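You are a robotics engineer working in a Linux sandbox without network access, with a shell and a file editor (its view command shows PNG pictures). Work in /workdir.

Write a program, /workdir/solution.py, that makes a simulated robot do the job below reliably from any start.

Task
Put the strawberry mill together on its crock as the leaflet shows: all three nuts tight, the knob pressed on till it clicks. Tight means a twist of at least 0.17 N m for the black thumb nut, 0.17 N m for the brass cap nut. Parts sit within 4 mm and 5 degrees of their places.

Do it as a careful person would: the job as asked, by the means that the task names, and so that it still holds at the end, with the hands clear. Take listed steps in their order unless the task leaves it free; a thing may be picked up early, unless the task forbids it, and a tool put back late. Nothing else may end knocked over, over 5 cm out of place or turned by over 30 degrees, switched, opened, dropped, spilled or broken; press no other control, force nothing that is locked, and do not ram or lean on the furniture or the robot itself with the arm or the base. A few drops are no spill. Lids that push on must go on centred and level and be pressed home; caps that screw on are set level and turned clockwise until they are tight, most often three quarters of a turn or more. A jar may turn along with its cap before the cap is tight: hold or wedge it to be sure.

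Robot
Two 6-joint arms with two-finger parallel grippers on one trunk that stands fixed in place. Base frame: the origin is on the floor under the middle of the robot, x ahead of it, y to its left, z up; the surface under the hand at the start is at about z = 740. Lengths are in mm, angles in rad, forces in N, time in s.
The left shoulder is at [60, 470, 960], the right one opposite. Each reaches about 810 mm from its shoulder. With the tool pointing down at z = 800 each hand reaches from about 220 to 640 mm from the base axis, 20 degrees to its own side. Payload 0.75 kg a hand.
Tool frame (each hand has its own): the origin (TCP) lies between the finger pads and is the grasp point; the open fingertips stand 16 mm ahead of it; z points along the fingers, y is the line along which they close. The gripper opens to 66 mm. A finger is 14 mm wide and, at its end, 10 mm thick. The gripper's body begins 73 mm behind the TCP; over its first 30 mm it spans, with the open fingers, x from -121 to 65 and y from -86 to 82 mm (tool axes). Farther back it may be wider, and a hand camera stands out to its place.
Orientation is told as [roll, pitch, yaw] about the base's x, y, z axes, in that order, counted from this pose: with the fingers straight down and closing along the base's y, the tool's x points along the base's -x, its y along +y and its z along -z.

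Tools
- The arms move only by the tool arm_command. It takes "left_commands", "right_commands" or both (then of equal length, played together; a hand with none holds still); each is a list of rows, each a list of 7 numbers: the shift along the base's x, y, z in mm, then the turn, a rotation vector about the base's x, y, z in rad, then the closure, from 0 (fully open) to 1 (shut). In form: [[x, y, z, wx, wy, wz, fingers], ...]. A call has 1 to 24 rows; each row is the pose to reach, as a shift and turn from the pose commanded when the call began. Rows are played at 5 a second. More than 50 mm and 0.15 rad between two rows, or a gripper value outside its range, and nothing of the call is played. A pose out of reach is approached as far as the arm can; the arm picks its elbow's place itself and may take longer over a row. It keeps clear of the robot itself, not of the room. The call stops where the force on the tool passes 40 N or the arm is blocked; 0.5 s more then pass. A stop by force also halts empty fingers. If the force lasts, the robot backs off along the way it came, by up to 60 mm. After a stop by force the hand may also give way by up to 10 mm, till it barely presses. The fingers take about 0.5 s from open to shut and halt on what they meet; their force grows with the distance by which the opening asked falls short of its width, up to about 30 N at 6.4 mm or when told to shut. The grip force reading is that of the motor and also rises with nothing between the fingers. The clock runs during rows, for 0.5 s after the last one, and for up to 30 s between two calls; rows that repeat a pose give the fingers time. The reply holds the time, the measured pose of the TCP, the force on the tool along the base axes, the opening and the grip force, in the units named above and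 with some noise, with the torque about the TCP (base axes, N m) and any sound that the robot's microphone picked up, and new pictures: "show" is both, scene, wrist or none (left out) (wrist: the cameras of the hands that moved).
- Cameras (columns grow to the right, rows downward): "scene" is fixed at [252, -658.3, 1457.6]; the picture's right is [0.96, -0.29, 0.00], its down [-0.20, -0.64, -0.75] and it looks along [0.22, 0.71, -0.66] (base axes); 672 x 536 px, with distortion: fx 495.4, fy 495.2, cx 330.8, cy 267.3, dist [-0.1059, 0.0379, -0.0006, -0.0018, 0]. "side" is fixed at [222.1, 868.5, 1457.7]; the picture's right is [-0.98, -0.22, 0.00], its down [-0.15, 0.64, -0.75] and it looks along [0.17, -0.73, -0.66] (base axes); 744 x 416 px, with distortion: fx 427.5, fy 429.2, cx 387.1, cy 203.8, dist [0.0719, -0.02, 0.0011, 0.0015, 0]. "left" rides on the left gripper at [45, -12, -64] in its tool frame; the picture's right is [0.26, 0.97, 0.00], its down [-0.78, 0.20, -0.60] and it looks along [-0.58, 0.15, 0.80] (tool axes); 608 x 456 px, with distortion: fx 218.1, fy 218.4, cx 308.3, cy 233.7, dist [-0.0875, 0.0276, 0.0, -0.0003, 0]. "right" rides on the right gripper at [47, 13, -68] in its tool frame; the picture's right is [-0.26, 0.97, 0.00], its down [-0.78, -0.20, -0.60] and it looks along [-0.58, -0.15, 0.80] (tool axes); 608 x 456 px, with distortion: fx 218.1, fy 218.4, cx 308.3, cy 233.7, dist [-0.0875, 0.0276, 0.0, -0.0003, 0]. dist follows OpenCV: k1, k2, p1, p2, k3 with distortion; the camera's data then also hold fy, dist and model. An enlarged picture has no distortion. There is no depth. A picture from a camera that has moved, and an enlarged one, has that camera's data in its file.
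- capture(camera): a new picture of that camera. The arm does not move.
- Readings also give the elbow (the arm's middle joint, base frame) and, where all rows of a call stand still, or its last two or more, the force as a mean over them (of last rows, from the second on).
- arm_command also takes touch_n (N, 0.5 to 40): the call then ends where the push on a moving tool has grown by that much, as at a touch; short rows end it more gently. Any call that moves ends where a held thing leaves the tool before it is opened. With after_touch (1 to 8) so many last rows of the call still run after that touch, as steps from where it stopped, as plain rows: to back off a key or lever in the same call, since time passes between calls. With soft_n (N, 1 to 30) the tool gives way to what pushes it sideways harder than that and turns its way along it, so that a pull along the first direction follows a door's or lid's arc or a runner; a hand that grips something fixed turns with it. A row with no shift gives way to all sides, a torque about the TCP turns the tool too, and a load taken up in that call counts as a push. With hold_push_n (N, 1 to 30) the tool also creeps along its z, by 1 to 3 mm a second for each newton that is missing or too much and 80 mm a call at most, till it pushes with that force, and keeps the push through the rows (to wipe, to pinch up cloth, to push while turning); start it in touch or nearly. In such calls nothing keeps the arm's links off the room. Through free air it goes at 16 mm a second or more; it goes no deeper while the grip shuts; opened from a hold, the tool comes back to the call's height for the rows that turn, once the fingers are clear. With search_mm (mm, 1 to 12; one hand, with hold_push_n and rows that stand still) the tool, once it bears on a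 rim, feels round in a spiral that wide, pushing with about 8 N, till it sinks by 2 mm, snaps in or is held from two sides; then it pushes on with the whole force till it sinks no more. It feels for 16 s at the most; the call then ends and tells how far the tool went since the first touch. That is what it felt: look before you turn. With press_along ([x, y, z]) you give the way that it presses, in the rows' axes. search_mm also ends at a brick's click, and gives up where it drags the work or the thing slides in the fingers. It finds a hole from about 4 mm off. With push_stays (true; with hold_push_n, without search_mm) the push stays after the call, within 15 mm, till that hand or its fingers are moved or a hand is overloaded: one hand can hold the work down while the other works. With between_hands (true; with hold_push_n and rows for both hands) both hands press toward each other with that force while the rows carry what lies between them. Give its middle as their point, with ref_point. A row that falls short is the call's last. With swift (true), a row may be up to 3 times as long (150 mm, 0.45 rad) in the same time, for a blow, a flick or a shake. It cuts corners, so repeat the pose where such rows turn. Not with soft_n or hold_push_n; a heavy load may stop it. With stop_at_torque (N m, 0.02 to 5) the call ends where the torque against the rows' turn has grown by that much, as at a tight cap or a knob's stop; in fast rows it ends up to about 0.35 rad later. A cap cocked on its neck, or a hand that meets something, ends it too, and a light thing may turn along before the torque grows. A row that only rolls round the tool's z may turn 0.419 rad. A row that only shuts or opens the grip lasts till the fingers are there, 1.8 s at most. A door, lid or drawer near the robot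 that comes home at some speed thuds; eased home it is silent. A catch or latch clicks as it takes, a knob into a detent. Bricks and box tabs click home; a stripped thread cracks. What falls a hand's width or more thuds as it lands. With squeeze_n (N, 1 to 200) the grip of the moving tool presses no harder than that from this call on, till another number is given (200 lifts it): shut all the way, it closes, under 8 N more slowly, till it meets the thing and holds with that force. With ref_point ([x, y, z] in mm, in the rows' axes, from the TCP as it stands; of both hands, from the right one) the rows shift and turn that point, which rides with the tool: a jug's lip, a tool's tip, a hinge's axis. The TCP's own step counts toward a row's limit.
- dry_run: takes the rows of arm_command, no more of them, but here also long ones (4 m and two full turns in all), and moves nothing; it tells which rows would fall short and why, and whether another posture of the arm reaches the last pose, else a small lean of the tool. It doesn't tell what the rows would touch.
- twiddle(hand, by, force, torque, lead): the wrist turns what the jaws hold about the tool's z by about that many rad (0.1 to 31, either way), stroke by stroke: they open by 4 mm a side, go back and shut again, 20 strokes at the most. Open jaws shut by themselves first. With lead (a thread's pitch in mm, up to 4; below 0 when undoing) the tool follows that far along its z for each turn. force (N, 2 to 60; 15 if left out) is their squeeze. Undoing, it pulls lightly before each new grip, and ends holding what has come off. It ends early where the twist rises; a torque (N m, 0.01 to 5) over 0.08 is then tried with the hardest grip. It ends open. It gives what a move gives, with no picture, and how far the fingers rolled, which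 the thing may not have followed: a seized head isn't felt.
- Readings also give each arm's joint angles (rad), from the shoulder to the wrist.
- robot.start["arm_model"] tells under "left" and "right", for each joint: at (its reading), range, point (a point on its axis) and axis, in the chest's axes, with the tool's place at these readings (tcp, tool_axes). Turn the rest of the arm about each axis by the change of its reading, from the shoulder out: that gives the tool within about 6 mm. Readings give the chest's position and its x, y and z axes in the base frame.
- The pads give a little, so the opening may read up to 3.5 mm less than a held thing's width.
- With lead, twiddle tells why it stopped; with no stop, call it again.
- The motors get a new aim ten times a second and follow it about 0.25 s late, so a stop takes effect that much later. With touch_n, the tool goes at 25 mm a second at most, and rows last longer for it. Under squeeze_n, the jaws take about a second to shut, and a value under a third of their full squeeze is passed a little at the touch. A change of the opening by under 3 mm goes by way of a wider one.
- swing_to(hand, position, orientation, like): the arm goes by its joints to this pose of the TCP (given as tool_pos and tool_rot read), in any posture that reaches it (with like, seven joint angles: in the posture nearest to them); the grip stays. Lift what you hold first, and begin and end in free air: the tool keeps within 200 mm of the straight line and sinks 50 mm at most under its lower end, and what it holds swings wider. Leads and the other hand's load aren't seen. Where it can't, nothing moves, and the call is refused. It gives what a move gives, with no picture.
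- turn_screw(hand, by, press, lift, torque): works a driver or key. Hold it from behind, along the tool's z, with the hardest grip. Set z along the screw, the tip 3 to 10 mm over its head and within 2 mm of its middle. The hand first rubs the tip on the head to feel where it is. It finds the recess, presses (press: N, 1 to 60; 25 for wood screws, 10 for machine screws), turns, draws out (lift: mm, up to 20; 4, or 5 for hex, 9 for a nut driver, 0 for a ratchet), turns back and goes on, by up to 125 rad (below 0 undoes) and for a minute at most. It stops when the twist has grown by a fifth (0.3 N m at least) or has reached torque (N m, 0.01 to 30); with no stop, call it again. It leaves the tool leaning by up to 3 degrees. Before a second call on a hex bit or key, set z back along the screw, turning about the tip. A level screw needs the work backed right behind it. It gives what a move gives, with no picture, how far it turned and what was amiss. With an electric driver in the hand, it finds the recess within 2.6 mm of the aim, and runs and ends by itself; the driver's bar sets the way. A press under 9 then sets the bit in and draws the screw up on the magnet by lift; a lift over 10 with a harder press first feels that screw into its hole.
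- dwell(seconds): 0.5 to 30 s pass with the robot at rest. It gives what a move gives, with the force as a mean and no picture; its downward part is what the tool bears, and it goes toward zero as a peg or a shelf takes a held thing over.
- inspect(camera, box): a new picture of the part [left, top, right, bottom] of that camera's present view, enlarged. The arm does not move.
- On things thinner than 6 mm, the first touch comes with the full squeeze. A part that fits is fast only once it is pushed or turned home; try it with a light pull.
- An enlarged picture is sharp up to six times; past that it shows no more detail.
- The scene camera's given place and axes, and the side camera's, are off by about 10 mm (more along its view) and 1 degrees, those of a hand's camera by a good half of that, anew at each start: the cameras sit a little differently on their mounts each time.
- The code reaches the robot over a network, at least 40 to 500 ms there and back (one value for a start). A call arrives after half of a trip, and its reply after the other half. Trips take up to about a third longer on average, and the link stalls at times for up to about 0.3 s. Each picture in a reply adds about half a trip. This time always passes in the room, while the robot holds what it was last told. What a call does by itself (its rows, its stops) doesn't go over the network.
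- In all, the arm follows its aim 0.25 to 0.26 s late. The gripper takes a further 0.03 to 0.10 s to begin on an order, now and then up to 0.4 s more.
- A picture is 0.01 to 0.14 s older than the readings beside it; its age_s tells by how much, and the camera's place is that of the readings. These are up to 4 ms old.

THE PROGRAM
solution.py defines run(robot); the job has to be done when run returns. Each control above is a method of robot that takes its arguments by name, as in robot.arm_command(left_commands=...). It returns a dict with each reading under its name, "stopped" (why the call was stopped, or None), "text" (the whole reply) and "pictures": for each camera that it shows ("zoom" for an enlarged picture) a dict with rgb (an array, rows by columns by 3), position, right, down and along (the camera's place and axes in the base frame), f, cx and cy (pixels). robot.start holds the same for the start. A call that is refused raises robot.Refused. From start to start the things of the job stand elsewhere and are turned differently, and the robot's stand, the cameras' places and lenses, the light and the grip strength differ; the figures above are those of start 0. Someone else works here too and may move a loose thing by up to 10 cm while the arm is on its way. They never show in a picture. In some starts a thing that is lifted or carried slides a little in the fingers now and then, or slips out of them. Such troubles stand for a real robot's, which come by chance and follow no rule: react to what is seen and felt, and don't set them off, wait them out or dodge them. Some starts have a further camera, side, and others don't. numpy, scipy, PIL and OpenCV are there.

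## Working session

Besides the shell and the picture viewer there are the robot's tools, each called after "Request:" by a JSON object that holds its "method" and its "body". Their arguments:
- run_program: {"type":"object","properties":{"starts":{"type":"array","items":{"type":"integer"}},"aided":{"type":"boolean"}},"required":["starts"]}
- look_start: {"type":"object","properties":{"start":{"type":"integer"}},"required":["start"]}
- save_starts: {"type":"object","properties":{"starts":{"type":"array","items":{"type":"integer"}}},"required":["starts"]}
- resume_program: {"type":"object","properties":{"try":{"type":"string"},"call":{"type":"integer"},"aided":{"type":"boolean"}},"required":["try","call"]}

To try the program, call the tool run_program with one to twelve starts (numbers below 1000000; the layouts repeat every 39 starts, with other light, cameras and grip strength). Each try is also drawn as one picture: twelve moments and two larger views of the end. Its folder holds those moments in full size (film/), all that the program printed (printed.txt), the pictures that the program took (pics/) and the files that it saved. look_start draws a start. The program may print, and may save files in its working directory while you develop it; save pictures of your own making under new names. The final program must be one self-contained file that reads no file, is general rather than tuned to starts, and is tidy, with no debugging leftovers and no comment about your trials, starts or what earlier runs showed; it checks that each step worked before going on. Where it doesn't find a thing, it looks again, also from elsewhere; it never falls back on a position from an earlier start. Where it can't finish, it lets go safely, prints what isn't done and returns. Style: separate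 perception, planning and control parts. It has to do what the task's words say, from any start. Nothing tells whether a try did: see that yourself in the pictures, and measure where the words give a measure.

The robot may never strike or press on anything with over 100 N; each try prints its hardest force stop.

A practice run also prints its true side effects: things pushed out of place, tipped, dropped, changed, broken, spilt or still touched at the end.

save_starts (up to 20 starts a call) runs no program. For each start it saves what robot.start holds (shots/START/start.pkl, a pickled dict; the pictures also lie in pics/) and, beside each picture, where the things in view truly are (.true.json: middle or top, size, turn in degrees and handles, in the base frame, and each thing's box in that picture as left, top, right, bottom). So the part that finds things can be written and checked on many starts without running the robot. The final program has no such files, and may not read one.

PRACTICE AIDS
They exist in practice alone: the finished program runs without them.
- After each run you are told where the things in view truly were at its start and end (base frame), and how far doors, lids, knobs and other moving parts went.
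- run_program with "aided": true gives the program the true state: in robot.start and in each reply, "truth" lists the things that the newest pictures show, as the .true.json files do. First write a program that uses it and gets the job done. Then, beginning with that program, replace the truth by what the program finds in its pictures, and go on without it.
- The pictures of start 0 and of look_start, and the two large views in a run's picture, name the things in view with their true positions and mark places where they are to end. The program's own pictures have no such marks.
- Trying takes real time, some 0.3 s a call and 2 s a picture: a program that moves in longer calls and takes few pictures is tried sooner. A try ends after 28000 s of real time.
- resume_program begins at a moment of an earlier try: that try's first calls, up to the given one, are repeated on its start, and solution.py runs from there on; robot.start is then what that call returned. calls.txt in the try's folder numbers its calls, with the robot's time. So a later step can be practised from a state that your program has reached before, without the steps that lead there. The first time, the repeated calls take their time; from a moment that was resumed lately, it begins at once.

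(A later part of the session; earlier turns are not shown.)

```bash
cd /workdir; cat src/00_head.py src/25_map.py
```

```text
"""Assemble the strawberry mill on its crock.

The file has five parts: geometry, the parts' shapes, perception, control and
planning, followed by the job itself.  Lengths are in mm, angles in rad.  A pose
is a 4 x 4 matrix; a part's frame has its origin in the middle of its underside
and z up.
"""
import collections
import contextlib
import copy
import functools
import itertools

import cv2
import numpy as np
from scipy import ndimage
from scipy.spatial import ConvexHull, cKDTree
from scipy.spatial.transform import Rotation

# =============================================================================
# Geometry
# =============================================================================

DEG = np.pi / 180
UP = np.array([0.0, 0.0, 1.0])
FINGERS_DOWN = np.diag([-1.0, 1.0, -1.0])


def unit(v):
    v = np.asarray(v, float)
    return v / np.maximum(np.linalg.norm(v, axis=-1, keepdims=True), 1e-9)


def norm(v):
    return float(np.linalg.norm(v))


def wrap(angle, period=2 * np.pi):
    return (angle + period / 2) % period - period / 2


def turn(vector):
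    """Rotation matrix of a rotation vector."""
    return cv2.Rodrigues(np.asarray(vector, float))[0]


def turn_of(matrix):
    """Rotation vector of a rotation matrix."""
    return Rotation.from_matrix(matrix[:3, :3]).as_rotvec()


def about_z(angle):
    return turn([0, 0, angle])


def turn_between(a, b):
    """The smallest rotation that takes direction a to direction b."""
    a, b = unit(a), unit(b)
    axis = np.cross(a, b)
    return turn(unit(axis) * np.arctan2(norm(axis), a @ b))


def pose(position=(0, 0, 0), rotation=None):
    result = np.eye(4)
    result[:3, 3] = position
    if rotation is not None:
        result[:3, :3] = rotation
    return result


def standing(x, y, z, yaw=0.0):
    return pose((x, y, z), about_z(yaw))


def inverse(frame):
    return pose(-frame[:3, :3].T @ frame[:3, 3], frame[:3, :3].T)


def carry(frame, points):
    """Points given in a frame, expressed in that frame's parent."""
    return np.asarray(points, float) @ frame[:3, :3].T + frame[:3, 3]


def shifted(frame, by):
    return pose(frame[:3, 3] + by, frame[:3, :3])


def turned_about(frame, point, rotation):
    return pose(point + rotation @ (frame[:3, 3] - point), rotation @ frame[:3, :3])


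def move_about(centre, vector):
    """The move made of a shift and a turn about centre."""
    rotation = turn(vector[3:])
    return pose(centre + vector[:3] - rotation @ centre, rotation)


def difference(frame, goal, centre):
    """The shift and the turn about centre that take a frame to its goal."""
    move = goal @ inverse(frame)
    return np.r_[carry(move, centre) - centre, turn_of(move)]


def yaw_of(frame):
    return float(np.arctan2(frame[1, 0], frame[0, 0]))


def tilt_of(frame):
    return float(np.arccos(np.clip(frame[2, 2], -1, 1)))


def heading(angle):
    return np.array([np.cos(angle), np.sin(angle), 0.0])


def bearing(vector):
    return float(np.arctan2(vector[1], vector[0]))


def skew(v):
    return np.array([[0, -v[2], v[1]], [v[2], 0, -v[0]], [-v[1], v[0], 0]])


TABLE = 740.0
# How a part shows from above: its colour, the inner and outer radius of a ring, the height of its upper side,
# and how much of the ring it fills.
LOOKS = dict(crock=('cream', 0, 69, 90, 0.6), hopper=('grey', 45, 68, 45, 0.8), bar=('red', 0, 100, 20, 0.16),
             sieve=('steel', 0, 44, 6, 0.9), paddle=('black', 0, 42, 14, 0.6), crank=('steel', 0, 24, 14, 0.45),
             knob=('red', 0, 12, 24, 0.9), cap=('brass', 0, 12, 12, 0.8), nut=('black', 0, 13, 12, 0.7))


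def inside(edges, points):
    """How far some points lie within a convex outline, given by its line equations."""
    return np.min(-points[..., :2] @ edges[:, :2].T - edges[:, 2], axis=-1)


def ramp(value, low, high):
    return np.clip((value - low) / (high - low), 0, 1).astype(np.float32)


def colour_shares(picture):
    """For each colour that matters, how far each pixel has it.  Wood and trays are the measure."""
    r, g, b = cv2.split(np.log(cv2.GaussianBlur(picture.rgb.astype(np.float32), (0, 0), 0.8) + 8))
    warmth, redness, yellowness, light = r - b, r - g, 2 * g - r - b, (r + g + b) / 3
    top = (warmth > 0.32) & (warmth < 0.8) & (redness < 0.35) & picture.free
    top = top if top.sum() > 2000 else picture.free
    warmth, light = warmth / np.median(warmth[top]), light - np.median(light[top])
    yellowness -= np.percentile(yellowness[top], 15)
    grey = ramp(warmth, 0.65, 0.3) * ramp(redness, -0.2, -0.1) * ramp(redness, 0.4, 0.2)
    warm = ramp(warmth, 0.6, 0.8) * ramp(redness, 0.5, 0.35)
    dark = ramp(light, -0.2, -0.7)
    return dict(grey=grey, steel=grey * (1 - 0.7 * dark), black=grey * (0.3 + 0.7 * dark), red=ramp(redness, 0.35, 0.7),
                cream=ramp(warmth, 0.85, 0.65) * ramp(warmth, 0.05, 0.3) * ramp(light, -0.9, -0.5),
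                brass=ramp(g - b, 0.65, 1.0), yellow=warm * ramp(yellowness, 0.07, 0.15), top=warm)


def finger_mask(pictures):
    """The pixels that are dark in all of a hand's pictures: its own open fingers."""
    lightest = np.max([cv2.cvtColor(p.rgb, cv2.COLOR_RGB2GRAY) for p in pictures], axis=0)
    return (lightest < 0.45 * np.median(lightest[:len(lightest) // 3])).astype(np.uint8)


def silhouette(picture, body):
    """The pixels that a body covers, taken as convex."""
    mask = np.zeros(picture.rgb.shape[:2], np.uint8)
    points = carry(body.frame, body.shape.cloud(max(4.0, 5 * body.shape.spacing)))
    points = points[unit(points - picture.eye) @ picture.frame[:3, 2] > 0.4]
    if len(points) > 3:
        cv2.fillConvexPoly(mask, cv2.convexHull(picture.project(points).round().astype(np.int32)), 1)
    return cv2.dilate(mask, np.ones((7, 7), np.uint8)) > 0


class TopView:
    """The table as seen from straight above, pieced together from pictures of the hands' cameras."""
    CELL = 2.5
    GRID = np.stack(np.meshgrid(np.arange(150, 950, CELL), np.arange(-700, 750, CELL), indexing='ij'), -1)

    def __init__(self, pictures):
        self.pictures = pictures

    def share(self, colour, height, known=()):
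        """How much of a colour each cell shows at some height over the table, and whether it is seen at all."""
        points = np.dstack([self.GRID, np.full(self.GRID.shape[:2], TABLE + height)])
        total, weights = np.zeros((2, *self.GRID.shape[:2]), np.float32)
        for picture in self.pictures:
            free = picture.free & ~np.any([silhouette(picture, body) for body in known], axis=0)
            pixels = picture.project(points)
            weight = picture.shows(pixels) * picture.sample(free.astype(np.float32), pixels)
            weight *= np.maximum(-unit(points - picture.eye)[..., 2], 0) ** 10
            total += weight * picture.sample(colour_shares(picture)[colour], pixels)
            weights += weight
        return total / (weights + 1e-9), weights > 0.002

    def patches(self, colour, height, least_area):
        """The corners of each large patch of a colour, the largest first."""
        share, seen = self.share(colour, height)
        mask = cv2.morphologyEx(((share > 0.5) & seen).astype(np.uint8), cv2.MORPH_OPEN, np.ones((3, 3), np.uint8))
        outlines = [self.GRID[o[:, 0, 1], o[:, 0, 0]].astype(np.float32)
                    for o in cv2.findContours(mask, cv2.RETR_EXTERNAL, cv2.CHAIN_APPROX_NONE)[0]]
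        return sorted((o for o in outlines if cv2.contourArea(o) > least_area), key=cv2.contourArea, reverse=True)

    def table(self):
        """The edges of the table top, as line equations."""
        return ConvexHull(np.vstack(self.patches('top', 0, 2e4))).equations

    def best_match(self, signs, probes, places, yaws):
        """The pose at which some probes (x, y, weight) agree best with a map of values from -1 to 1."""
        best = []
        for yaw in yaws:
            cells = (places[:, None] + probes[:, :2] @ about_z(yaw)[:2, :2].T - self.GRID[0, 0]) / self.CELL
            scores = ndimage.map_coordinates(signs, cells.transpose(2, 0, 1), order=1) @ probes[:, 2]
            best.append((scores.max(), standing(*places[scores.argmax()], TABLE, yaw)))
        return max(best, key=lambda found: found[0])[1]

    def trays(self):
        """The poses of the trays, told by their yellow edges on the wood."""
        share, seen = self.share('yellow', 9)
        yellow, found = np.where(seen, 2 * share - 1, 0), {}
        edge = np.vstack([np.linspace(a, (-a[1], a[0]), 24) for a in rectangle(-1, 1, -1, 1)])
        probes = np.vstack([np.c_[edge * (TRAY_HALF + out), np.full(len(edge), np.sign(-out))] for out in (-8, -3, 3, 8)])
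        for outline in self.patches('yellow', 9, 2e4)[::-1]:
            corners = cv2.boxPoints(cv2.minAreaRect(outline))
            side = max(corners[1] - corners[0], corners[2] - corners[1], key=norm)
            places = corners.mean(0) + list(itertools.product(spaced(16, 1), repeat=2))
            tray = self.best_match(yellow, probes, places, wrap(bearing(side), np.pi) + spaced(4 * DEG, 0.4 * DEG))
            found['left tray' if tray[1, 3] > 0 else 'right tray'] = tray
        return found

    def leaflet(self, known):
        """The pose of the leaflet's board, told by its pale foot on the wood."""
        share, seen = self.share('top', 3, known)
        wood = np.where(seen, 2 * share - 1, 0)
        probes = np.array([(x, y, np.sign(-x)) for x in (-20, -6, 6, 20) for y in range(-200, 201, 20)]
                          + [(x, y, 2) for x in (6, 20) for y in (-235, -220, 220, 235)], float)
        return self.best_match(wood, probes, self.GRID[150:300:2, 160:400:4].reshape(-1, 2), spaced(20 * DEG, 2 * DEG))

    def candidates(self, name, known, table, lift=0.0):
        """Places that look like a part, the likeliest first; known bodies are left out of the pictures."""
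        colour, inner, radius, height, fill = LOOKS[name.split()[-1]]
        top, seen = self.share('top', height + lift, known)
        widest = (1.5 * radius + 15) / self.CELL
        far_from_top = ndimage.distance_transform_edt(np.pad((top < 0.7) & seen, 60, constant_values=True)) > widest
        on_table = ndimage.distance_transform_edt(~far_from_top)[60:-60, 60:-60] > widest
        on_table &= inside(table, self.GRID) > 0
        share, seen = self.share(colour, height + lift, known)
        seen = (seen & on_table).astype(np.float32)
        span = np.arange(-int(radius / 2 + 6), int(radius / 2 + 6) + 1) * self.CELL
        away = np.hypot(*np.meshgrid(span, span))
        means = []
        for kernel, least in (((away >= inner) & (away < radius), 0.8), ((away > radius + 4) & (away < 1.25 * radius + 13), 0.3)):
            kernel = kernel.astype(np.float32) / kernel.sum()
            means.append(cv2.filter2D(share * seen, -1, kernel) / np.maximum(cv2.filter2D(seen, -1, kernel), least))
        response = (means[0] - 0.8 * means[1]) / fill * on_table
        peaks = (response == ndimage.maximum_filter(response, int(max(radius, 20) / self.CELL) * 2 + 1)) & (response > 0.2)
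        print('candidates', name, np.sort(response[peaks])[::-1][:3], self.GRID[peaks][np.argsort(-response[peaks])][:3].tolist(), file=LOG)  #dev
        return [np.r_[place, TABLE] for place in self.GRID[peaks][np.argsort(-response[peaks])]]
```

```bash
cd /workdir; cat src/40_plan.py
```

```text
# =============================================================================
# Planning
# =============================================================================

TIP = 16.0              # how far the fingertips stand ahead of the TCP
FINGER_HALF = 7.0       # half a finger's width
FULL_GAP = 66.0
SET_DOWN_RISE = 25.0
HOVER = 45.0            # how far from a grasp the hand stops to look
CROCK_RADIUS = 69.0
UPRIGHT_REACH = 552.0   # how far from its shoulder an upright hand can work on the mill
SCREWS = ('nut', 'second nut', 'cap')
UPRIGHT = (*SCREWS, 'knob')     # the parts that only an upright hand can put on
ANY_LEAN = np.pi
AMPLE_ROOM, SCANT_ROOM = 7.0, 3.5   # between a finger and its surroundings
NUDGE = 18.0            # how far a part is slid in one go


class World:
    """Where everything stands."""

    def __init__(self):
        self.things = {}    # name -> Body; a held part is not among them
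        self.table = None   # the edges of the table top, as line equations

    def put(self, name, frame):
        self.things[name] = Body(SHAPES[name], frame)

    def frame(self, name):
        return self.things[name].frame

    def others(self, *names):
        return [body for name, body in self.things.items() if name not in names]

    def support(self, point):
        """The height of the table or the tray under a point."""
        return TABLE + TRAY_FLOOR * any(np.all(np.abs(carry(inverse(body.frame), point)[:2]) < TRAY_HALF)
                                        for name, body in self.things.items() if 'tray' in name)

    def floor_plan(self, *without):
        """What stands up from the table or a tray, seen from above, as a search tree."""
        points = np.vstack([carry(b.frame, b.shape.cloud(5.0)) for b in self.others(*without)])
        return cKDTree(points[points[:, 2] > TABLE + TRAY_FLOOR + 4, :2])

    def move(self, names, move):
        for name in names:
            self.things[name] = self.things[name].moved(move)

    def clearance(self, cloud, without=(), most=20.0):
        """The least room left around some points, each with a radius."""
        points, radii = cloud[:, :3], cloud[:, 3]
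        low, high, least = points.min(0), points.max(0), min(most, np.min(points[:, 2] - radii) - TABLE)
        for body in self.others(*without):
            tree = body.shape.surface()
            centre = carry(body.frame, (tree.mins + tree.maxes) / 2)
            if norm(centre - np.clip(centre, low, high)) < norm(tree.maxes - tree.mins) / 2 + most + radii.max():
                least = min(least, np.min(body.distances(points, most + radii.max()) - radii))
        return least


def box_cloud(low, high, spacing):
    axes = [np.linspace(a, b, int((b - a) / spacing) + 2) for a, b in zip(low, high)]
    points = np.stack(np.meshgrid(*axes), -1).reshape(-1, 3)
    return points[np.any((points == low) | (points == high), axis=1)]


def with_radius(points, radius):
    return np.c_[points, np.broadcast_to(radius, len(points))]


def finger_cloud(side):
    """The room that a finger takes up.  Its end is blunter than it looks."""
    end, root = box_cloud((-FINGER_HALF, 0, -8), (FINGER_HALF, 10, TIP), 3), FINGERS[side].cloud(6.0)
    return np.vstack([with_radius(end * (1, side, 1), 0.0), with_radius(root[root[:, 2] <= -8], 2.0)])


FINGER_CLOUDS = {side: finger_cloud(side) for side in FINGERS}
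PALM_CLOUD = with_radius(np.vstack([box_cloud((-26, -86, -105), (26, 86, -73), 10),
                                    box_cloud((-121, -25, -115), (-26, 25, -73), 10),
                                    box_cloud((26, -32, -105), (65, 32, -66), 10),
                                    box_cloud((-32, -32, -230), (32, 32, -105), 16)]), 5.0)


def placed(frame, cloud):
    return np.c_[carry(frame, cloud[:, :3]), cloud[:, 3]]


def hand_cloud(gap):
    return np.vstack([PALM_CLOUD] + [cloud + (0, side * gap / 2, 0, 0) for side, cloud in FINGER_CLOUDS.items()])


def sweep_cloud(opening, width):
    """The open hand, and the room that its fingertips pass through as they shut on a part."""
    return np.vstack([hand_cloud(opening)] + [cloud[cloud[:, 2] > 6] + (0, side * gap / 2, 0, 0)
                                              for gap in np.arange(width + 5, opening - 2, 8)
                                              for side, cloud in FINGER_CLOUDS.items()])


def forearm_cloud(arm, joints):
    elbow, _, wrist = arm.chain.forward(joints)[2][2:5]
    return with_radius(wrist + np.outer(np.arange(0, 200, 25), unit(elbow - wrist)), 38.0)


def part_cloud(name):
    shape = SHAPES[name]
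    return with_radius(shape.cloud(max(3.0, 5 * shape.spacing)), 0.0)


def pointing(yaw, lean, sway=0.0):
    """The tool's axes when it leans out along a compass direction, its camera on the inner side."""
    return about_z(yaw) @ turn([sway, -lean, 0]) @ FINGERS_DOWN


class Grasp:
    """A way to hold a part: the tool's pose in the part's frame, and the part's width there."""

    def __init__(self, centre, yaw, lean, width, bite, cost=0.0, pad=2.5):
        axes = pointing(yaw, lean)
        lift = bite * (np.cos(lean) - 1) + (FINGER_HALF + 0.5) * abs(np.sin(lean)) - pad * np.sin(lean)
        self.tool = pose(np.array(centre) + max(lift, 0) * UP - axes @ (pad, 0, TIP - bite), axes)
        self.width, self.lean, self.cost = width, lean, cost + 2.0 * lean ** 2


def grasps_of(name):
    """The ways to hold a part that stands as it does in the mill."""
    around, both = np.arange(24) * 15 * DEG, (0, np.pi)
    leans = np.array([0, 12, 24, 35, 43, 50]) * DEG
    either = np.array([0, 12, 24, 35, 45, -12, -24]) * DEG
    if name == 'crock':
        return [Grasp((k * 91, 0, 102), yaw, lean, 43.8, 9) for k in (1, -1) for yaw in both for lean in either]
    if name == 'hopper':
        return [Grasp((k * STUD_X, 0, 54.4), yaw + np.pi / 2, lean, 5.8, 5)
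                for k in (1, -1) for yaw in both for lean in either]
    if name == 'bar':
        return [Grasp((x, 0, 3), yaw, lean, 26, bite, 0.1 / bite + abs(x) / 16)
                for x in (0, 24, -24) for yaw in both for lean in either for bite in (6, 2)]
    if name == 'crank':
        return ([Grasp((26, 0, 4.5), yaw, lean, 20.2, 3) for yaw in both for lean in either]
                + [Grasp((CRANK_ARM, 0, 17), yaw, lean, 8, 6, 2.5, 0) for yaw in around for lean in leans])
    height, width, bite = dict(sieve=(12, 11, 7), paddle=(42, 12, 10), nut=(9.5, 25, 4), cap=(11, 23, 5),
                               knob=(22, 22, 10))[name.split()[-1]]
    return [Grasp((0, 0, height), yaw, lean, width, bite, pad=2.5 * np.sin(lean)) for yaw in around for lean in leans]


CRANK_HOLD = Grasp((53, 0, 5.8), np.pi, 80 * DEG, 18.6, 6)


def strain(arm, joints):
    """How awkward a posture is."""
    wrist = carry(arm.chain.forward(joints)[0], (0, 0, -WRIST_TO_TCP))
    return (max(0.0, norm(wrist - arm.shoulder) - 540) ** 2 / 4000 + 0.5 * joints[3] ** 2
            + 0.05 * joints[5] ** 2 + 3 * max(0.0, 0.7 - abs(joints[4])) ** 2 + 12 * max(0.0, joints[1] - 1.1))


class Station:
    """A pose at which an arm can open or shut its fingers on a part."""

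    def __init__(self, arm, tool, above, opening, room, cost):
        self.arm, self.tool, self.above, self.opening = arm, tool, above, opening
        self.room, self.cost = room, cost   # room is what the fingers have to spare beside them


class Transfer:
    """A part's way in one hand from where it is to a goal."""

    def __init__(self, name, grasp, pick, place, goal):
        self.name, self.grasp, self.pick, self.place, self.goal = name, grasp, pick, place, goal
        self.arm, self.cost = pick.arm, grasp.cost + pick.cost + place.cost


def within_reach(arm, tool):
    return norm(tool[:3, 3] - WRIST_TO_TCP * tool[:3, 2] - arm.shoulder) < ARM_STRETCH + 10


class Planner:
    """Chooses grasps, places and ways through the room."""

    def __init__(self, world, arms):
        self.world, self.arms = world, arms
        self.shunned = []   # the parts' names and the stations at which picking them went wrong

    def station(self, arm, name, frame, grasp, rise=None, without=()):
        """Check a grasp on a part at frame.  The hand comes along its fingers, or straight down from rise."""
        tool = frame @ grasp.tool
        above = tool @ pose((0, 0, -HOVER)) if rise is None else shifted(tool, rise * UP)
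        postures = []
        for stop in (tool, above, shifted(tool, 25 * UP)):
            postures.append(arm.calibration.joints_for(stop))
            if postures[-1] is None:
                return None
        if self.world.clearance(forearm_cloud(arm, postures[0]), [name]) < 5:
            return None
        best, part = None, Body(SHAPES[name], frame)
        for extra in (22, 14, 8, 5):
            opening = min(grasp.width + extra, FULL_GAP)
            hand, cloud = placed(tool, hand_cloud(opening)), placed(tool, sweep_cloud(opening, grasp.width))
            if (np.min(part.distances(hand[:, :3], 12) - hand[:, 3]) < 0.3
                    or self.world.clearance(cloud, [name, *without], 5) < 0.3
                    or self.world.clearance(placed(above, hand_cloud(opening)), [name, *without], 5) < 4):
                continue
            room = self.world.clearance(cloud + (0, 0, 5, 0), [name, *without], AMPLE_ROOM)
            crowding = 0.12 * (AMPLE_ROOM - room) ** 2
            if best is None or crowding + (4 / extra) ** 2 < best.cost:
                best = Station(arm, tool, above, opening, room, crowding + (4 / extra) ** 2)
            if crowding < 0.05:
                break
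        if best is not None:
            best.cost += max(strain(arm, joints) for joints in postures)
            best.cost += sum(n == name and s.arm is arm and norm(turn_of(inverse(s.tool) @ tool)) < 20 * DEG
                             and norm(s.tool[:3, 3] - tool[:3, 3]) < 30 for n, s in self.shunned)
        return best

    def transfer(self, name, start, goals, rise, lean=ANY_LEAN, limit=np.inf, arms=None):
        """The best way to bring a part from start to one of the goals in one go, or None."""
        best = None
        if any(self.world.clearance(placed(shifted(start, up * UP), part_cloud(name)), [name], 3) < 2 for up in (40, 70, 100)):
            return None
        for arm in arms or self.arms:
            places = {}
            for grasp in sorted((g for g in grasps_of(name) if abs(g.lean) <= lean), key=lambda g: g.cost):
                if grasp.cost > limit:
                    break
                if not any(within_reach(arm, goal @ grasp.tool) for goal in goals):
                    continue
                pick = self.station(arm, name, start, grasp)
                for goal in goals if pick and grasp.cost + pick.cost < limit else ():
                    key = np.round(goal @ grasp.tool + 1e-4, 2).tobytes()
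                    if key not in places:
                        places[key] = self.station(arm, name, goal, grasp, rise)
                    if places[key] and grasp.cost + pick.cost + places[key].cost < limit:
                        best = Transfer(name, grasp, pick, places[key], goal)
                        limit = best.cost - 0.02
        return best

    def finger_room(self, name):
        """The room for the fingers in the best grasp on a part, up to what will do; below 0 if there is no grasp."""
        frame, best = self.world.frame(name), -1.0
        for grasp, arm in itertools.product(sorted(grasps_of(name), key=lambda g: g.cost), self.arms):
            station = within_reach(arm, frame @ grasp.tool) and self.station(arm, name, frame, grasp)
            best = max(best, station.room) if station else best
            if best >= SCANT_ROOM:
                break
        return best

    def way_out(self, name):
        """How the shut fingertips can slide a low round part towards the open, or None."""
        world, frame = self.world, self.world.frame(name)
        if name not in SCREWS or frame[2, 3] > TABLE + 10 or tilt_of(frame) > 5 * DEG:
            return None
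        ways = np.array([heading(angle) for angle in np.arange(36) * 10 * DEG])
        rooms = world.floor_plan(name).query(frame[:2, 3] + ways[:, None, :2] * np.arange(0, 40, 3.0)[:, None])[0]
        scores = np.minimum(rooms, 40).mean(1) * (rooms.min(1) > min(rooms[0, 0], 15) - 0.7)
        if scores.max() < rooms[0, 0] + 2:
            return None
        way, top, best = NUDGE * ways[scores.argmax()], SHAPES[name].edges[:, 2].max(), None
        for lean, yaw, arm in itertools.product(np.arange(0, 50, 8) * DEG, np.arange(12) * 30 * DEG, self.arms):
            behind = -3 * bool(lean) * unit(way) @ frame[:3, :3]
            grasp = Grasp(behind + (top + 2) * UP, yaw, lean, 0, 0, pad=FINGER_HALF * bool(lean))
            tool = frame @ grasp.tool
            stops = tool @ pose((0, 0, -HOVER)), tool, shifted(tool, way)
            postures = [arm.calibration.joints_for(stop) for stop in stops]
            if (all(joints is not None for joints in postures)
                    and all(world.clearance(placed(stop, hand_cloud(0)), [name], 4) > 3.5 for stop in stops)):
                station = Station(arm, tool, stops[0], 0, AMPLE_ROOM, max(strain(arm, joints) for joints in postures) / 2)
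                plan = Transfer(name, grasp, station, station, shifted(frame, way))
                best = plan if best is None or plan.cost < best.cost else best
        return best

    def neighbours(self, name, fixed):
        """The small loose parts close to a part, the closest first."""
        points = placed(self.world.frame(name), part_cloud(name))[:, :3]
        gaps = {other: body.distances(points, 35).min() for other, body in self.world.things.items()
                if other.split()[-1] in LOOKS and other not in (name, 'hopper', *fixed)}
        return sorted((other for other in gaps if gaps[other] < 35), key=gaps.get)

    def nearest(self, point):
        return min(self.arms, key=lambda arm: norm(point - arm.shoulder))

    def spots(self, name, arms, avoid):
        """Free places for a part, each in all its turns; first those that suit the arms and are far from some points."""
        world, footprint = self.world, part_cloud(name)[::7, :3]
        plan, avoid = world.floor_plan(name), cKDTree(np.array(avoid)[:, :2])
        grid = np.stack(np.meshgrid(np.arange(200, 700, 10), np.arange(-600, 600, 10), TABLE), -1).reshape(-1, 3)
        grid = grid[(inside(world.table, grid) > 35) & (plan.query(grid[:, :2])[0] > 28)]
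        away = avoid.query(grid[:, :2])[0] - np.linalg.norm(footprint[:, :2], axis=1).max()
        cost = 1.5 * np.maximum(160 - away, 0) + np.maximum(50 - plan.query(grid[:, :2])[0], 0)
        for arm, weight in arms:
            distance = np.linalg.norm((grid - arm.shoulder)[:, :2], axis=1)
            cost = cost + weight * np.maximum(distance - 530, 0) + np.maximum(300 - distance, 0) + 0.02 * distance
        found = []
        for point in grid[away > 90][np.argsort(cost[away > 90])]:
            if all(norm(point - other) > 35 for other in found):
                frames = [standing(*point[:2], world.support(point), yaw) for yaw in np.arange(12) * 30 * DEG]
                frames = [f for f in frames if plan.query(carry(f, footprint)[:, :2])[0].min() > 15
                          and inside(world.table, carry(f, footprint)).min() > 15]
                if frames:
                    found.append(point)
                    yield frames

    def relay(self, name, goals, rise, lean, limit=np.inf):
        """The first leg of the best way to bring a part to a goal by way of a free spot, or None.

        The first leg is the less delicate one, so its cost counts half.
        """
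        start, best = self.world.frame(name), None
        giver, taker = self.nearest(start[:3, 3]), self.nearest(goals[0][:3, 3])
        spots = self.spots(name, [(giver, 1), (taker, 1 if lean == ANY_LEAN else 3)], [self.world.frame('crock')[:3, 3]])
        spots = (frames for frames in spots if norm(frames[0][:3, 3] - start[:3, 3]) > 30)
        for count, frames in enumerate(itertools.islice(spots, 10)):
            for choice in [[frame] for frame in frames] if name in ('bar', 'crank') else [frames]:
                second = self.transfer(name, choice[0], goals, rise, lean, limit, [taker])
                first = second and self.transfer(name, start, choice, SET_DOWN_RISE, limit=2 * (limit - second.cost))
                if first:
                    best, limit = first, first.cost / 2 + second.cost - 0.1
            if best and (count > 1 or limit < 1.5):
                break
        return best

    def next_leg(self, name, goals, rise, lean):
        """The transfer that takes a part to one of the goals, or else to a spot from where that is easier."""
        if self.finger_room(name) < 0:
            return None
        start = self.world.frame(name)
        direct = self.transfer(name, start, goals, rise, lean, 8.0)
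        if direct and direct.cost < 2.4:
            return direct
        return (self.relay(name, goals, rise, lean, direct.cost - 0.4 if direct else np.inf) or direct
                or lean and self.transfer(name, start, goals, rise) or self.relay(name, goals, rise, ANY_LEAN))

    def aside(self, name, taker, avoid):
        """The best way to move a part away from some points, to where an arm can take it later; or None."""
        if self.finger_room(name) < 0:
            return None
        start, best = self.world.frame(name), None
        spots = self.spots(name, [(self.nearest(start[:3, 3]), 1), (taker, 2)], avoid)
        for frames in itertools.islice(spots, 10):
            best = self.transfer(name, start, frames, SET_DOWN_RISE, limit=best.cost - 1 if best else np.inf) or best
            if best and best.cost < 2.4:
                break
        return best

    def resting_place(self, arm, avoid):
        """Where an arm can put down what it holds, and how far it may open there; at worst straight below."""
        grasp = copy.copy(grasps_of(arm.held)[0])
        grasp.tool, grasp.width = inverse(arm.grip), arm.gap + 1
        for frames in itertools.islice(self.spots(arm.held, [(arm, 3)], avoid), 30):
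            places = [(frame, self.station(arm, arm.held, frame, grasp, SET_DOWN_RISE)) for frame in frames]
            if any(station for _, station in places):
                frame, station = min((place for place in places if place[1]), key=lambda place: place[1].cost)
                return frame, station.opening
        return shifted(arm.load, -35 * UP), arm.gap + 10

    def awkwardness(self, places, yaws, steps):
        """How ill a crock at these places and turns suits the screwing that is still to be done."""
        shoulders = np.array([arm.shoulder[:2] for arm in self.arms])

        def reach(points):
            distance = np.linalg.norm(points[..., None, :] - shoulders, axis=-1).min(-1)
            return (np.maximum(distance - 490, 0) / 50) ** 2 + 0.5 * np.maximum(distance - UPRIGHT_REACH, 0)

        cost = reach(places) + 0 * yaws
        for name, side in (('nut', 1), ('second nut', -1)):
            if name in steps:
                stud = reach(places + side * STUD_X * np.stack([np.cos(yaws), np.sin(yaws)], -1))
                cost = cost + (stud if name == steps[0] else np.minimum(stud, 4))
        if 'cap' in steps:
            holder = shoulders[np.linalg.norm(places[..., None, :] - shoulders, axis=-1).argmax(-1)] - places
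            off_bar = np.abs(wrap(np.arctan2(holder[..., 1], holder[..., 0]) - yaws, np.pi))
            cost = cost + (np.maximum(50 * DEG - off_bar, 0) / (20 * DEG)) ** 2
            cost = cost + (np.maximum(np.abs(np.linalg.norm(holder, axis=-1) - 690) - 80, 0) / 40) ** 2
        return cost

    def workplace(self, steps, mill, clear_of=None):
        """The best pose to drag the crock to, with the parts in its way; None if it stands well enough.

        With clear_of, what counts most is that a hand can get at that part.
        """
        world, start = self.world, self.world.frame('crock')
        here, yaws = start[:2, 3], yaw_of(start) + np.arange(-9, 9) * 10 * DEG
        small = [name for name in world.things if name.split()[-1] in LOOKS and name not in mill + ['hopper', 'bar']]
        grid = np.stack(np.meshgrid(np.arange(250, 620, 8.0), np.arange(-300, 300, 8.0)), -1).reshape(-1, 2)
        grid = np.vstack([here, grid[inside(world.table, grid) > 78]])
        ways = here + (grid - here)[:, None] * np.linspace(0, 1, 12)[:, None]
        room = world.floor_plan(*mill, *small).query(ways)[0]
        free = room.min(1) >= min(CROCK_RADIUS + 6, room[0, 0] - 1)
        cost = 0.002 * np.linalg.norm(grid - here, axis=1) + (np.maximum(95 - room[:, -1], 0) / 25) ** 2
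        blocking = {}
        for name in small:
            gaps = cKDTree(placed(world.frame(name), part_cloud(name))[:, :2]).query(ways)[0]
            blocking[name] = (gaps.min(1) < min(CROCK_RADIUS + 15, gaps[0, 0] - 1)) | (gaps[:, -1] < min(125, gaps[0, 0] - 1))
            cost += blocking[name] * (0.8 + 2 * (gaps[0, 0] < 110))
            cost += 0.3 * (grid[:, 1] * world.frame(name)[1, 3] < 0) * (name in UPRIGHT)
        awkwardness = self.awkwardness(grid[:, None], yaws, steps)
        if clear_of:
            part = world.frame(clear_of)[:3, 3]
            approach = np.linspace(part, part + 130 * unit(self.nearest(part).shoulder - part), 8)[:, :2]
            cost += (np.maximum(210 - cKDTree(approach).query(grid)[0], 0) / 25) ** 2 + 50 * blocking.get(clear_of, 0)
            awkwardness = np.minimum(awkwardness, 6)
        cost = cost[:, None] + awkwardness + 0.3 * np.abs(yaws - yaw_of(start))
        k, j = np.unravel_index(np.argmin(np.where(free[:, None], cost, np.inf)), cost.shape)
        log('workplace', grid[k], yaws[j] / DEG, cost[k, j], 'now', cost[0, 9], self.awkwardness(grid[k], yaws[j], steps))  #dev
        if cost[0, 9] < cost[k, j] + 1:
            return None
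        return standing(*grid[k], start[2, 3], yaws[j]), [name for name in small if blocking[name][k]]

    def drag(self, goal, mill):
        """The hold that takes the crock farthest on its way to a pose, or None."""
        start = self.world.frame('crock')
        way, best = difference(start, goal, start[:3, 3]), None
        for arm, grasp in itertools.product(self.arms, grasps_of('crock')):
            pick = self.station(arm, 'crock', start, grasp, without=mill)
            for share in (1, 0.8, 0.6, 0.4) if pick else ():
                end = move_about(start[:3, 3], share * way) @ start
                place = self.station(arm, 'crock', end, grasp, without=mill)
                if place and arm.line(end @ grasp.tool, start @ grasp.tool):
                    plan = Transfer('crock', grasp, pick, place, end)
                    plan.cost += 8 * (1 - share) - unit(grasp.tool[:2, 3] @ start[:2, :2].T) @ way[:2] / 200
                    best = plan if best is None or plan.cost < best.cost else best
                    break
        return best

    def bar_hold(self):
        """The best grasp on the bar of the finished mill, with its station; or None."""
        grasps = [Grasp((x, 0, 3), yaw, lean * DEG, 26, 4) for x in (36, -36) for yaw in (0, np.pi) for lean in (0, 12, 24)]
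        holds = [(grasp, self.station(arm, 'bar', self.world.frame('bar'), grasp)) for grasp in grasps for arm in self.arms]
        return min((hold for hold in holds if hold[1]), key=lambda hold: hold[0].cost + hold[1].cost, default=None)

    def crank_turn(self, arm, axis_frame):
        """The turn of the crank at which an arm can best hold it from the side."""
        shaft, bar = axis_frame[:3, 3], yaw_of(self.world.frame('bar'))
        towards = bearing(arm.shoulder - shaft)

        def cost(yaw):
            stops = [standing(*shaft, yaw) @ CRANK_HOLD.tool @ pose((0, 0, -back)) for back in (0, 100)]
            return (abs(wrap(yaw - towards)) + 4 * max(0.0, 55 * DEG - abs(wrap(yaw - bar, np.pi)))
                    + 10 * any(arm.calibration.joints_for(tool) is None for tool in stops))
        return min(towards + spaced(45 * DEG, 5 * DEG), key=cost)

    def route(self, arm, goal):
        """Joint waypoints to a tool pose: up, across and down, no higher than need be.  None if there are none."""
        cloud = hand_cloud(arm.gap)
        if arm.held:
            cloud = np.vstack([cloud, placed(arm.grip, part_cloud(arm.held))])

        def room(joints):
            return self.world.clearance(np.vstack([placed(arm.calibration.tool(joints), cloud), forearm_cloud(arm, joints)]), most=16)

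        def passable(a, b, given, margin, growth):
            """Whether a leg keeps a margin; less will do near its ends, where only so much room is given."""
            span = difference(arm.calibration.tool(a), arm.calibration.tool(b), arm.calibration.tool(a)[:3, 3])
            length = norm(span[:3]) + 150 * np.abs(a - b).max()
            shares = np.linspace(0, 1, int(length / 18) + 2)
            for share in shares[np.argsort(np.abs(shares - 0.5))]:
                allowed = min(margin, given[0] + growth * share * length, given[1] + growth * (1 - share) * length)
                if room(a + share * (b - a)) < allowed - 1:
                    return False
            return True

        @functools.cache
        def raised(which, height, margin):
            """Joints over the start or the end; at full stretch the hand comes inward or leans out as it rises."""
            tool = arm.calibration.tool(ends[which])
            out = unit((tool[:3, 3] - arm.shoulder) * (1, 1, 0))
            for inward, lean in ((0, 0), (20, 0), (40, 0), (0, 0.15), (70, 0), (0, 0.3)):
                joints = arm.calibration.joints_for(pose(tool[:3, 3] + height * UP - inward * out,
                                                         turn(lean * np.cross(out, UP)) @ tool[:3, :3]))
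                if joints is not None and passable(ends[which], joints, (rooms[which], margin), margin, 0):
                    return joints
            return None

        ends = arm.joints, arm.calibration.joints_for(goal)
        if ends[1] is None:
            return None
        rooms = [room(joints) for joints in ends]
        heights = sorted(itertools.product((0, 25, 60, 100, 150, 200), repeat=2), key=sum)
        for (across, rising), (up, down) in itertools.product(((14, 14), (9, 2)), heights):
            first, last = raised(0, up, rising) if up else ends[0], raised(1, down, rising) if down else ends[1]
            if (first is not None and last is not None
                    and passable(first, last, (across if up else rooms[0], across if down else rooms[1]), across, 0.2)):
                return [first] * bool(up) + [last] * bool(down) + [ends[1]]
        return None

    def viewpoint(self, arm, point, distance=170.0, lean=10 * DEG, sway=0.0, roll=0.0):
        """A free tool pose from which the camera sees a point beyond the fingertips, or None."""
        for back, extra in itertools.product((0, 40, 80), np.arange(0, 60, 5) * DEG):
            axes = pointing(bearing(point - arm.shoulder), lean + extra, sway) @ about_z(-roll)
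            tool = pose(point - axes @ (-10, arm.calibration.mount[1, 3], distance + back), axes)
            if arm.calibration.joints_for(tool) is not None and self.world.clearance(placed(tool, hand_cloud(FULL_GAP))) > 15:
                return tool
        return None

    def vantage(self, arm, bodies, blockers):
        """A tool pose nearby from which the held part leaves the camera a good view of some bodies."""
        cloud = np.vstack([hand_cloud(arm.gap), placed(arm.grip, part_cloud(arm.held))])
        room, best = min(self.world.clearance(placed(arm.tool, cloud)), 10), (np.inf, arm.tool)
        for aside, count, up in ((0, 1, 0), (35, 8, 10), (65, 8, 30)):
            for way in np.arange(count) * 2 * np.pi / count:
                tool = shifted(arm.tool, aside * heading(way) + up * UP)
                if aside and (not arm.line(tool) or self.world.clearance(placed(tool, cloud)) < room):
                    continue
                held = [Body(SHAPES[arm.held], shifted(tool @ arm.grip, 4 * heading(k * np.pi / 2))) for k in range(4)]
                blur = vagueness(arm.lens_at(tool), bodies, fingers_at(tool, arm.gap) + held + blockers)
                best = min(best, (blur + aside / 300, tool), key=lambda found: found[0])
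            if best[0] < 0.9:
                break
        log('vantage', best[0], (best[1] - arm.tool)[:3, 3].round())  #dev
        return best[1]
```

```bash
cd /workdir; cat src/50_arm.py src/30_kinematics.py
```

```text
# =============================================================================
# Control
# =============================================================================

class Setback(Exception):
    """A step did not go as planned."""


STIFFNESS = np.array([43, 265, 227, 10.4, 37, 10.4])        # of the joints, N m per rad
DROOP = np.array([0, 22, 11, 0, 0, 0]) * 1e-3               # how far each joint hangs below its aim
LEAST_STEP = np.array([0.3, 1.5, 1.5, 0.6, 0.3, 0.8]) * 1e-3
FAST, SLOW = dict(step=120, sweep=0.4, swift=True), dict(step=18, sweep=0.06)     # paces at which the hand rolls
TOUCH = 13.0            # an upward force that the joints' friction does not explain


class Friction:
    """How far each joint's aim must lead for it to move, learnt by a Kalman filter as the arm moves."""
    USUAL = np.array([4.5, 13, 5, 2.5, 1.5, 4.5]) * 1e-3
    SCATTER = np.array([0.8, 3, 4, 1, 4, 1]) * 1e-3

    def __init__(self):
        self.band = self.USUAL.copy()
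        self.lead = np.zeros(6)
        self.doubt = np.array([np.diag([0.01, band / 3]) ** 2 for band in self.band])

    def forget(self):
        self.lead = np.zeros(6)
        self.doubt[:, 0, 0] += 0.02 ** 2

    def learn(self, last_leg, travel):
        """Take in a move through free air."""
        self.doubt[:, 0, 0] += (0.1 * self.SCATTER + 8 * travel * self.SCATTER) ** 2
        self.doubt[:, 1, 1] += (0.02 * self.band) ** 2
        for k in range(6):
            slid = abs(last_leg[k]) > 1.5 * self.SCATTER[k]
            if slid or abs(self.lead[k]) > self.band[k]:
                way = np.array([1, np.sign(last_leg[k] if slid else self.lead[k])])
                gain = self.doubt[k] @ way / (way @ self.doubt[k] @ way + self.SCATTER[k] ** 2)
                offset, wider = gain * (self.lead[k] - way[1] * self.band[k])
                self.lead[k] -= offset
                self.band[k] = np.clip(self.band[k] + wider, 0.4 * self.USUAL[k], 2.2 * self.USUAL[k])
                self.doubt[k] -= np.outer(gain, way @ self.doubt[k])


class Link:
    """The robot, and its latest readings."""

    def __init__(self, robot):
        self.robot = robot
        self.readings = dict(robot.start)
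        self.clicked = False    # whether a catch was heard since this was last cleared

    def call(self, control, **arguments):
        try:
            reply = getattr(self.robot, control)(**arguments)
        except self.robot.Refused as refusal:
            raise Setback(f'the robot refused a move ({refusal})') from refusal
        self.readings.update(reply)
        heard = str(reply.get('heard'))
        self.clicked = self.clicked or 'click' in heard or 'snap' in heard
        return reply


class Arm:
    """One arm, moved joint by joint so that friction and softness are allowed for."""

    def __init__(self, link, side):
        self.link, self.side = link, side
        start = link.robot.start
        chest = pose(start['chest position'], Rotation.from_matrix(np.transpose(start['chest axes'])).as_matrix())
        self.chain = Chain(start['arm_model'][side], chest)
        self.calibration = Calibration(self.chain)
        self.lens = Picture(start['pictures'][side])
        self.calibration.note_mount(self.read_tool, self.lens.told)
        self.shoulder = self.chain.shoulder
        self.friction = Friction()
        self.idle_torques = [0.11]          # what rolling the open hand has taken, in N m
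        self.closure = 0.0
        self.clear_view = None              # the pixels that the open fingers leave free
        self.held, self.grip = None, None   # the part in the fingers, and its pose in the tool's frame
        self.joints = self.reading('joint angles')[self.chain.used]
        self.take_readings()

    def reading(self, name):
        return np.array(self.link.readings[f'{self.side}_{name}'])

    @property
    def read_tool(self):
        return pose(self.reading('tool_pos'), Rotation.from_euler('xyz', self.reading('tool_rot')).as_matrix() @ FINGERS_DOWN)

    @property
    def tool(self):
        return self.calibration.tool(self.joints)

    @property
    def gap(self):
        return float(self.reading('finger_gap'))

    @property
    def load(self):
        """The pose of the held part."""
        return self.tool @ self.grip

    @property
    def roll(self):
        """The last joint's angle, counted anticlockwise as the hand's camera sees it."""
        return float(self.chain.roll_sign * self.joints[5])

    @property
    def twist(self):
        """The clockwise torque that the upright hand gives beyond its wrist's friction, in N m."""
        return float(self.reading('ft_torque')[2] - np.median(self.idle_torques))

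    def take_readings(self, read_tool=None):
        coarse = self.reading('joint angles')[self.chain.used]
        exact = self.chain.solve(self.read_tool if read_tool is None else read_tool, coarse)
        joints = coarse if exact is None else exact
        self.friction.lead = self.friction.lead + self.joints - joints
        self.joints = joints

    def lens_at(self, tool):
        """The hand's camera at a pose of the tool, to tell what it would see."""
        self.lens.frame = tool @ self.calibration.mount
        return self.lens

    def photograph(self, points=None):
        """A picture from the hand's camera, enlarged to some points if they are given."""
        if points is None:
            picture = Picture(self.link.call('capture', camera=self.side)['pictures'][self.side])
        else:
            size = np.array([self.lens.width, self.lens.height])
            pixels = np.clip(self.lens_at(self.tool).project(points), 0, size)
            half = np.maximum(np.ptp(pixels, axis=0) / 2 + 6, size / 12)
            middle = np.clip((pixels.min(0) + pixels.max(0)) / 2, size / 12, size - size / 12)
            box = [int(v) for v in np.r_[np.maximum(middle - half, 0), np.minimum(middle + half, size)]]
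            picture = Picture(self.link.call('inspect', camera=self.side, box=box)['pictures']['zoom'])
        self.calibration.note_mount(self.read_tool, picture.told)
        self.take_readings(picture.told @ inverse(self.calibration.told_mount))
        picture.side, picture.joints, picture.frame = self.side, self.joints, self.tool @ self.calibration.mount
        return picture

    def send(self, changes, free=True, step=40.0, sweep=0.135, **options):
        """Change the joints' aims by each of the given amounts in turn; True unless the robot stopped.

        A row moves the tool by step mm and turns it by sweep at the most, and the motion starts and ends gently.
        """
        start, before = self.joints - DROOP + self.friction.lead, self.joints
        corners = start + np.vstack([np.zeros(6), changes])
        path = np.vstack([corners[:1]] + [np.linspace(a, b, int(np.abs(a - b).max() / 0.05) + 2)[1:]
                                          for a, b in zip(corners, corners[1:])])
        frames = [self.chain.forward(joints)[0] for joints in path]
        legs = [difference(a, b, a[:3, 3]) for a, b in zip(frames, frames[1:])]
        covered = np.cumsum([0] + [max(norm(d[:3]), norm(d[3:]) * step / sweep, 1e-6) for d in legs])
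        marks = [0.0]
        while marks[-1] < covered[-1]:
            marks.append(marks[-1] + min(step, 10 + 0.8 * marks[-1], 1.5 + 0.55 * (covered[-1] - marks[-1])))
        aims = [self.chain.forward(np.array([np.interp(mark, covered, column) for column in path.T]))[0] for mark in marks]
        for first in range(0, len(aims) - 1, 24):
            base = aims[first]
            rows = [[*map(float, difference(base, aim, base[:3, 3])), self.closure] for aim in aims[first + 1:first + 25]]
            reply = self.link.call('arm_command', **{f'{self.side}_commands': rows}, **options)
            if reply['stopped']:
                break
        self.take_readings()
        moved = self.joints - before
        self.friction.lead = self.friction.lead + changes[-1]
        if reply['stopped']:
            self.friction.forget()
            if self.held and 'left the tool' in reply['stopped']:
                raise Setback(f'the {self.held} slipped out of the fingers')
        elif free:
            self.friction.learn(moved if len(changes) == 1 else moved - changes[-2] + np.sign(moved) * self.friction.band,
                                np.abs(moved[:5]).max())
        return not reply['stopped']

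    def follow(self, waypoints, force=None, **options):
        """Go through some joint readings, with the aims leading by the friction's band and by a force at the end."""
        changes, last = [], self.joints
        for joints in waypoints:
            effort = np.zeros(6) if force is None or joints is not waypoints[-1] else self.lead_for(force)
            way = joints - last + effort
            lead = np.sign(way) * self.friction.band * (np.abs(way) > LEAST_STEP)
            changes.append(joints - self.joints + effort + lead - self.friction.lead)
            last = joints
        return self.send(changes, **options)

    def line(self, goal, start=None):
        """Joint readings along the straight way to a tool pose, or None."""
        tool, joints = (self.tool, self.joints) if start is None else (start, self.calibration.joints_for(start))
        waypoints = []
        way = difference(tool, goal, tool[:3, 3])
        count = int(max(norm(way[:3]) / 30, norm(way[3:]) / 0.12)) + 1
        for k in range(count):
            joints = self.calibration.joints_for(move_about(tool[:3, 3], way * (k + 1) / count) @ tool, joints)
            if joints is None or np.any(np.abs(joints - self.chain.limits.mean(1)) > np.ptp(self.chain.limits, axis=1) / 2):
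                return None
            waypoints.append(joints)
        return waypoints

    def glide(self, goal, **options):
        waypoints = self.line(goal)
        return waypoints is not None and self.follow(waypoints, **options)

    def settle(self, goal, point=(0, 0, 12.0), within=0.4, height=1.5, tries=8):
        """Bring the tool to a pose, and a point that rides with it very near its place.

        The big joints stick, so the wrist alone makes up the last millimetres.
        """
        wrist = (0, 0, -WRIST_TO_TCP)
        for _ in range(tries):
            tool = self.tool
            centre = carry(tool, point)
            error = difference(tool, goal, centre)
            if norm(carry(goal, wrist)[:2] - carry(tool, wrist)[:2]) > 2.5 + within or abs(error[2]) > height:
                if not self.glide(goal, step=15) or self.reading('contact_force')[2] > TOUCH:
                    raise Setback('the hand cannot get to its place')
            elif norm(error[:2]) > within or abs(error[5]) > 0.2 * DEG + within / 100:
                weights = np.array([1, 1, 0.2, 10, 10, 100])
                jacobian = self.chain.jacobian(self.joints, centre)[:, 3:] * weights[:, None]
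                change = np.linalg.solve(jacobian.T @ jacobian + 10 ** 2 * np.eye(3), jacobian.T @ (error * weights))
                self.follow([self.joints + np.r_[0, 0, 0, change]])
            else:
                return True
        return False

    def lead_for(self, force):
        """How far the aims must run ahead of the joints for the tool to push with a force."""
        return self.chain.jacobian(self.joints, self.tool[:3, 3])[:3].T @ force / 1000 / STIFFNESS

    def ease(self):
        """Stop pushing on whatever the tool touches."""
        return self.follow([self.joints], free=False, step=10)

    def roll_by(self, angle, **options):
        """Turn the last joint's aim alone; whatever push the other joints give stays."""
        done = self.send([np.eye(6)[5] * self.chain.roll_sign * angle], free=False, **options)
        if done and self.closure < 1 and abs(angle) > 1:
            self.idle_torques.append(abs(self.reading('ft_torque')[2]))
        return done

    def roll_to(self, angle, **options):
        return self.roll_by(angle - self.roll - self.chain.roll_sign * self.friction.lead[5], **options)

    def swing(self, joints):
        """Let the robot take the arm to some joint readings, even through the straight wrist."""
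        tool, like = self.chain.forward(joints)[0], self.reading('joint angles')
        like[self.chain.used] = joints
        angles = Rotation.from_matrix(tool[:3, :3] @ FINGERS_DOWN).as_euler('xyz')
        reply = self.link.call('swing_to', hand=self.side, position=tool[:3, 3].tolist(), orientation=angles.tolist(),
                               like=like.tolist())
        self.take_readings()
        self.friction.forget()
        return not reply['stopped']

    def set_gap(self, gap, **options):
        self.closure = float(np.clip(1 - gap / FULL_GAP, 0, 1))
        self.send([np.zeros(6)], free=False, **options)


# =============================================================================
# The arms' kinematics, and their calibration from pictures
# =============================================================================

WRIST_TO_TCP = 200.0
ARM_STRETCH = 596.0     # the most that is asked between shoulder and wrist
JOINT_MARGIN = np.array([0.1, 0.02, 0.1, 0.1, 0.1, 0.1])


class Chain:
    """An arm's six joints, as the robot describes them."""

    def __init__(self, model, chest):
        self.used = [i for i, axis in enumerate(model['axis']) if norm(axis) > 0.5]
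        self.axes = unit(np.array(model['axis'])[self.used]) @ chest[:3, :3].T
        self.points = carry(chest, np.array(model['point'])[self.used])
        self.rest = np.array(model['at'])[self.used]
        self.limits = np.array(model['range'])[self.used]
        self.tool = chest @ pose(model['tcp'], Rotation.from_matrix(np.transpose(model['tool_axes'])).as_matrix())
        self.shoulder = self.points[1]
        self.roll_sign = -np.sign(self.axes[5] @ self.tool[:3, 2])

    def forward(self, joints):
        """The tool's pose, and each joint's axis and a point on it."""
        rotation, shift, axes, points = np.eye(3), np.zeros(3), [], []
        for axis, point, angle in zip(self.axes, self.points, joints - self.rest):
            axes.append(rotation @ axis)
            points.append(rotation @ point + shift)
            rotation = rotation @ turn(axis * angle)
            shift = points[-1] - rotation @ point
        return pose(shift, rotation) @ self.tool, np.array(axes), np.array(points)

    def jacobian(self, joints, centre):
        _, axes, points = self.forward(joints)
        return np.c_[np.cross(axes, centre - points), axes].T

    def solve(self, goal, joints):
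        """The joint angles near the given ones that put the tool at goal, or None."""
        for _ in range(30):
            tool, axes, points = self.forward(joints)
            error = difference(tool, goal, tool[:3, 3])
            if norm(error * (1, 1, 1, 200, 200, 200)) < 0.01:
                return joints
            step = np.linalg.lstsq(np.c_[np.cross(axes, tool[:3, 3] - points), axes].T, error, rcond=1e-7)[0]
            joints = joints + step * min(1.0, 0.4 / np.abs(step).max())
        return None

    def posture(self, goal):
        """Joint angles for a tool pose with the elbow up, or None.

        The wrist is bent down, or up where the tool is nearly level.
        """
        wrist = goal[:3, 3] - WRIST_TO_TCP * goal[:3, 2] - self.shoulder
        if norm(wrist) > ARM_STRETCH or norm(wrist[:2]) < 120:
            return None
        way = 1 if goal[2, 2] < -0.35 else -1
        bend = 2 * np.arccos(norm(wrist) / 606)
        rise = np.arcsin(wrist[2] / norm(wrist))
        joints = np.array([bearing(wrist) * self.axes[0, 2], 1.375 - rise - bend / 2, 0.196 + bend, 0, way, 0])
        tool, axes, _ = self.forward(joints)
        forearm = axes[3] * np.sign(axes[3] @ wrist)
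        joints[4] = way * np.arccos(np.clip(forearm @ goal[:3, 2], -1, 1))
        joints[3] = turn_of(turn_between(axes[4], way * np.cross(forearm, goal[:3, 2]))) @ axes[3]
        tool, axes, _ = self.forward(joints)
        joints[5] = turn_of(goal @ inverse(tool)) @ axes[5]
        joints = self.solve(goal, joints)
        if joints is None or way * joints[4] < 0.15 or abs(joints[3]) > 2.0:
            return None
        return joints if np.all(np.abs(joints - self.limits.mean(1)) < np.ptp(self.limits, axis=1) / 2 - JOINT_MARGIN) else None


class Calibration:
    """Where an arm's tool and camera truly are when its motors report a pose.

    The errors are: offset and sag of each joint, the camera's place on its
    mount (shift and turn, in the tool's axes) and the shift of the arm's foot.
    """
    OFFSET, SAG, MOUNT, FOOT = slice(0, 6), slice(6, 12), slice(12, 18), slice(18, 21)
    SPREAD = np.r_[np.array([1, 1, 1, 3, 3, 3, 0.01, 0.5, 0.5, 2, 2, 0.01]) * DEG,
                   12, 12, 12, [0.5 * DEG] * 3, 4, 4, 4]

    def __init__(self, chain):
        self.chain = chain
        self.errors = np.zeros(len(self.SPREAD))
        self.expected, self.firmness = self.errors.copy(), np.diag(self.SPREAD ** -2)
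        self.told_mounts = []

    def note_mount(self, read_tool, told_camera):
        self.told_mounts.append(inverse(read_tool) @ told_camera)
        mounts = np.array(self.told_mounts)
        self.told_mount = pose(mounts[:, :3, 3].mean(0), Rotation.from_matrix(mounts[:, :3, :3]).mean().as_matrix())

    @property
    def mount(self):
        """The camera's pose in the tool's frame."""
        return move_about(self.told_mount[:3, 3], self.errors[self.MOUNT]) @ self.told_mount

    def loads(self, joints):
        """How hard the hand's weight bears on each joint, about 1 at the most."""
        tool, axes, points = self.chain.forward(joints)
        return np.sum(np.cross(tool[:3, 3] - 120 * tool[:3, 2] - points, -UP) * axes, 1) / (500, 500, 300, 200, 200, 200)

    def bend(self, joints):
        return self.errors[self.OFFSET] + self.errors[self.SAG] * self.loads(joints)

    def tool(self, joints):
        return shifted(self.chain.forward(joints + self.bend(joints))[0], self.errors[self.FOOT])

    def joints_for(self, tool, near=None):
        """The joint readings at which the tool truly has this pose, or None."""
        goal = shifted(tool, -self.errors[self.FOOT])
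        joints = self.chain.posture(goal) if near is None else self.chain.solve(goal, near)
        return None if joints is None else joints - self.bend(joints)

    def sensitivity(self, joints, centre):
        """How a thing seen at centre seems to move with each of the errors."""
        tool = self.tool(joints)
        axes, eye = tool[:3, :3], carry(tool, self.mount[:3, 3])
        jacobian = self.chain.jacobian(joints + self.bend(joints), centre - self.errors[self.FOOT])
        return np.hstack([jacobian, jacobian * self.loads(joints), np.vstack([axes, 0 * axes]),
                          np.vstack([-skew(centre - eye) @ axes, axes]), np.eye(6, 3)])
```

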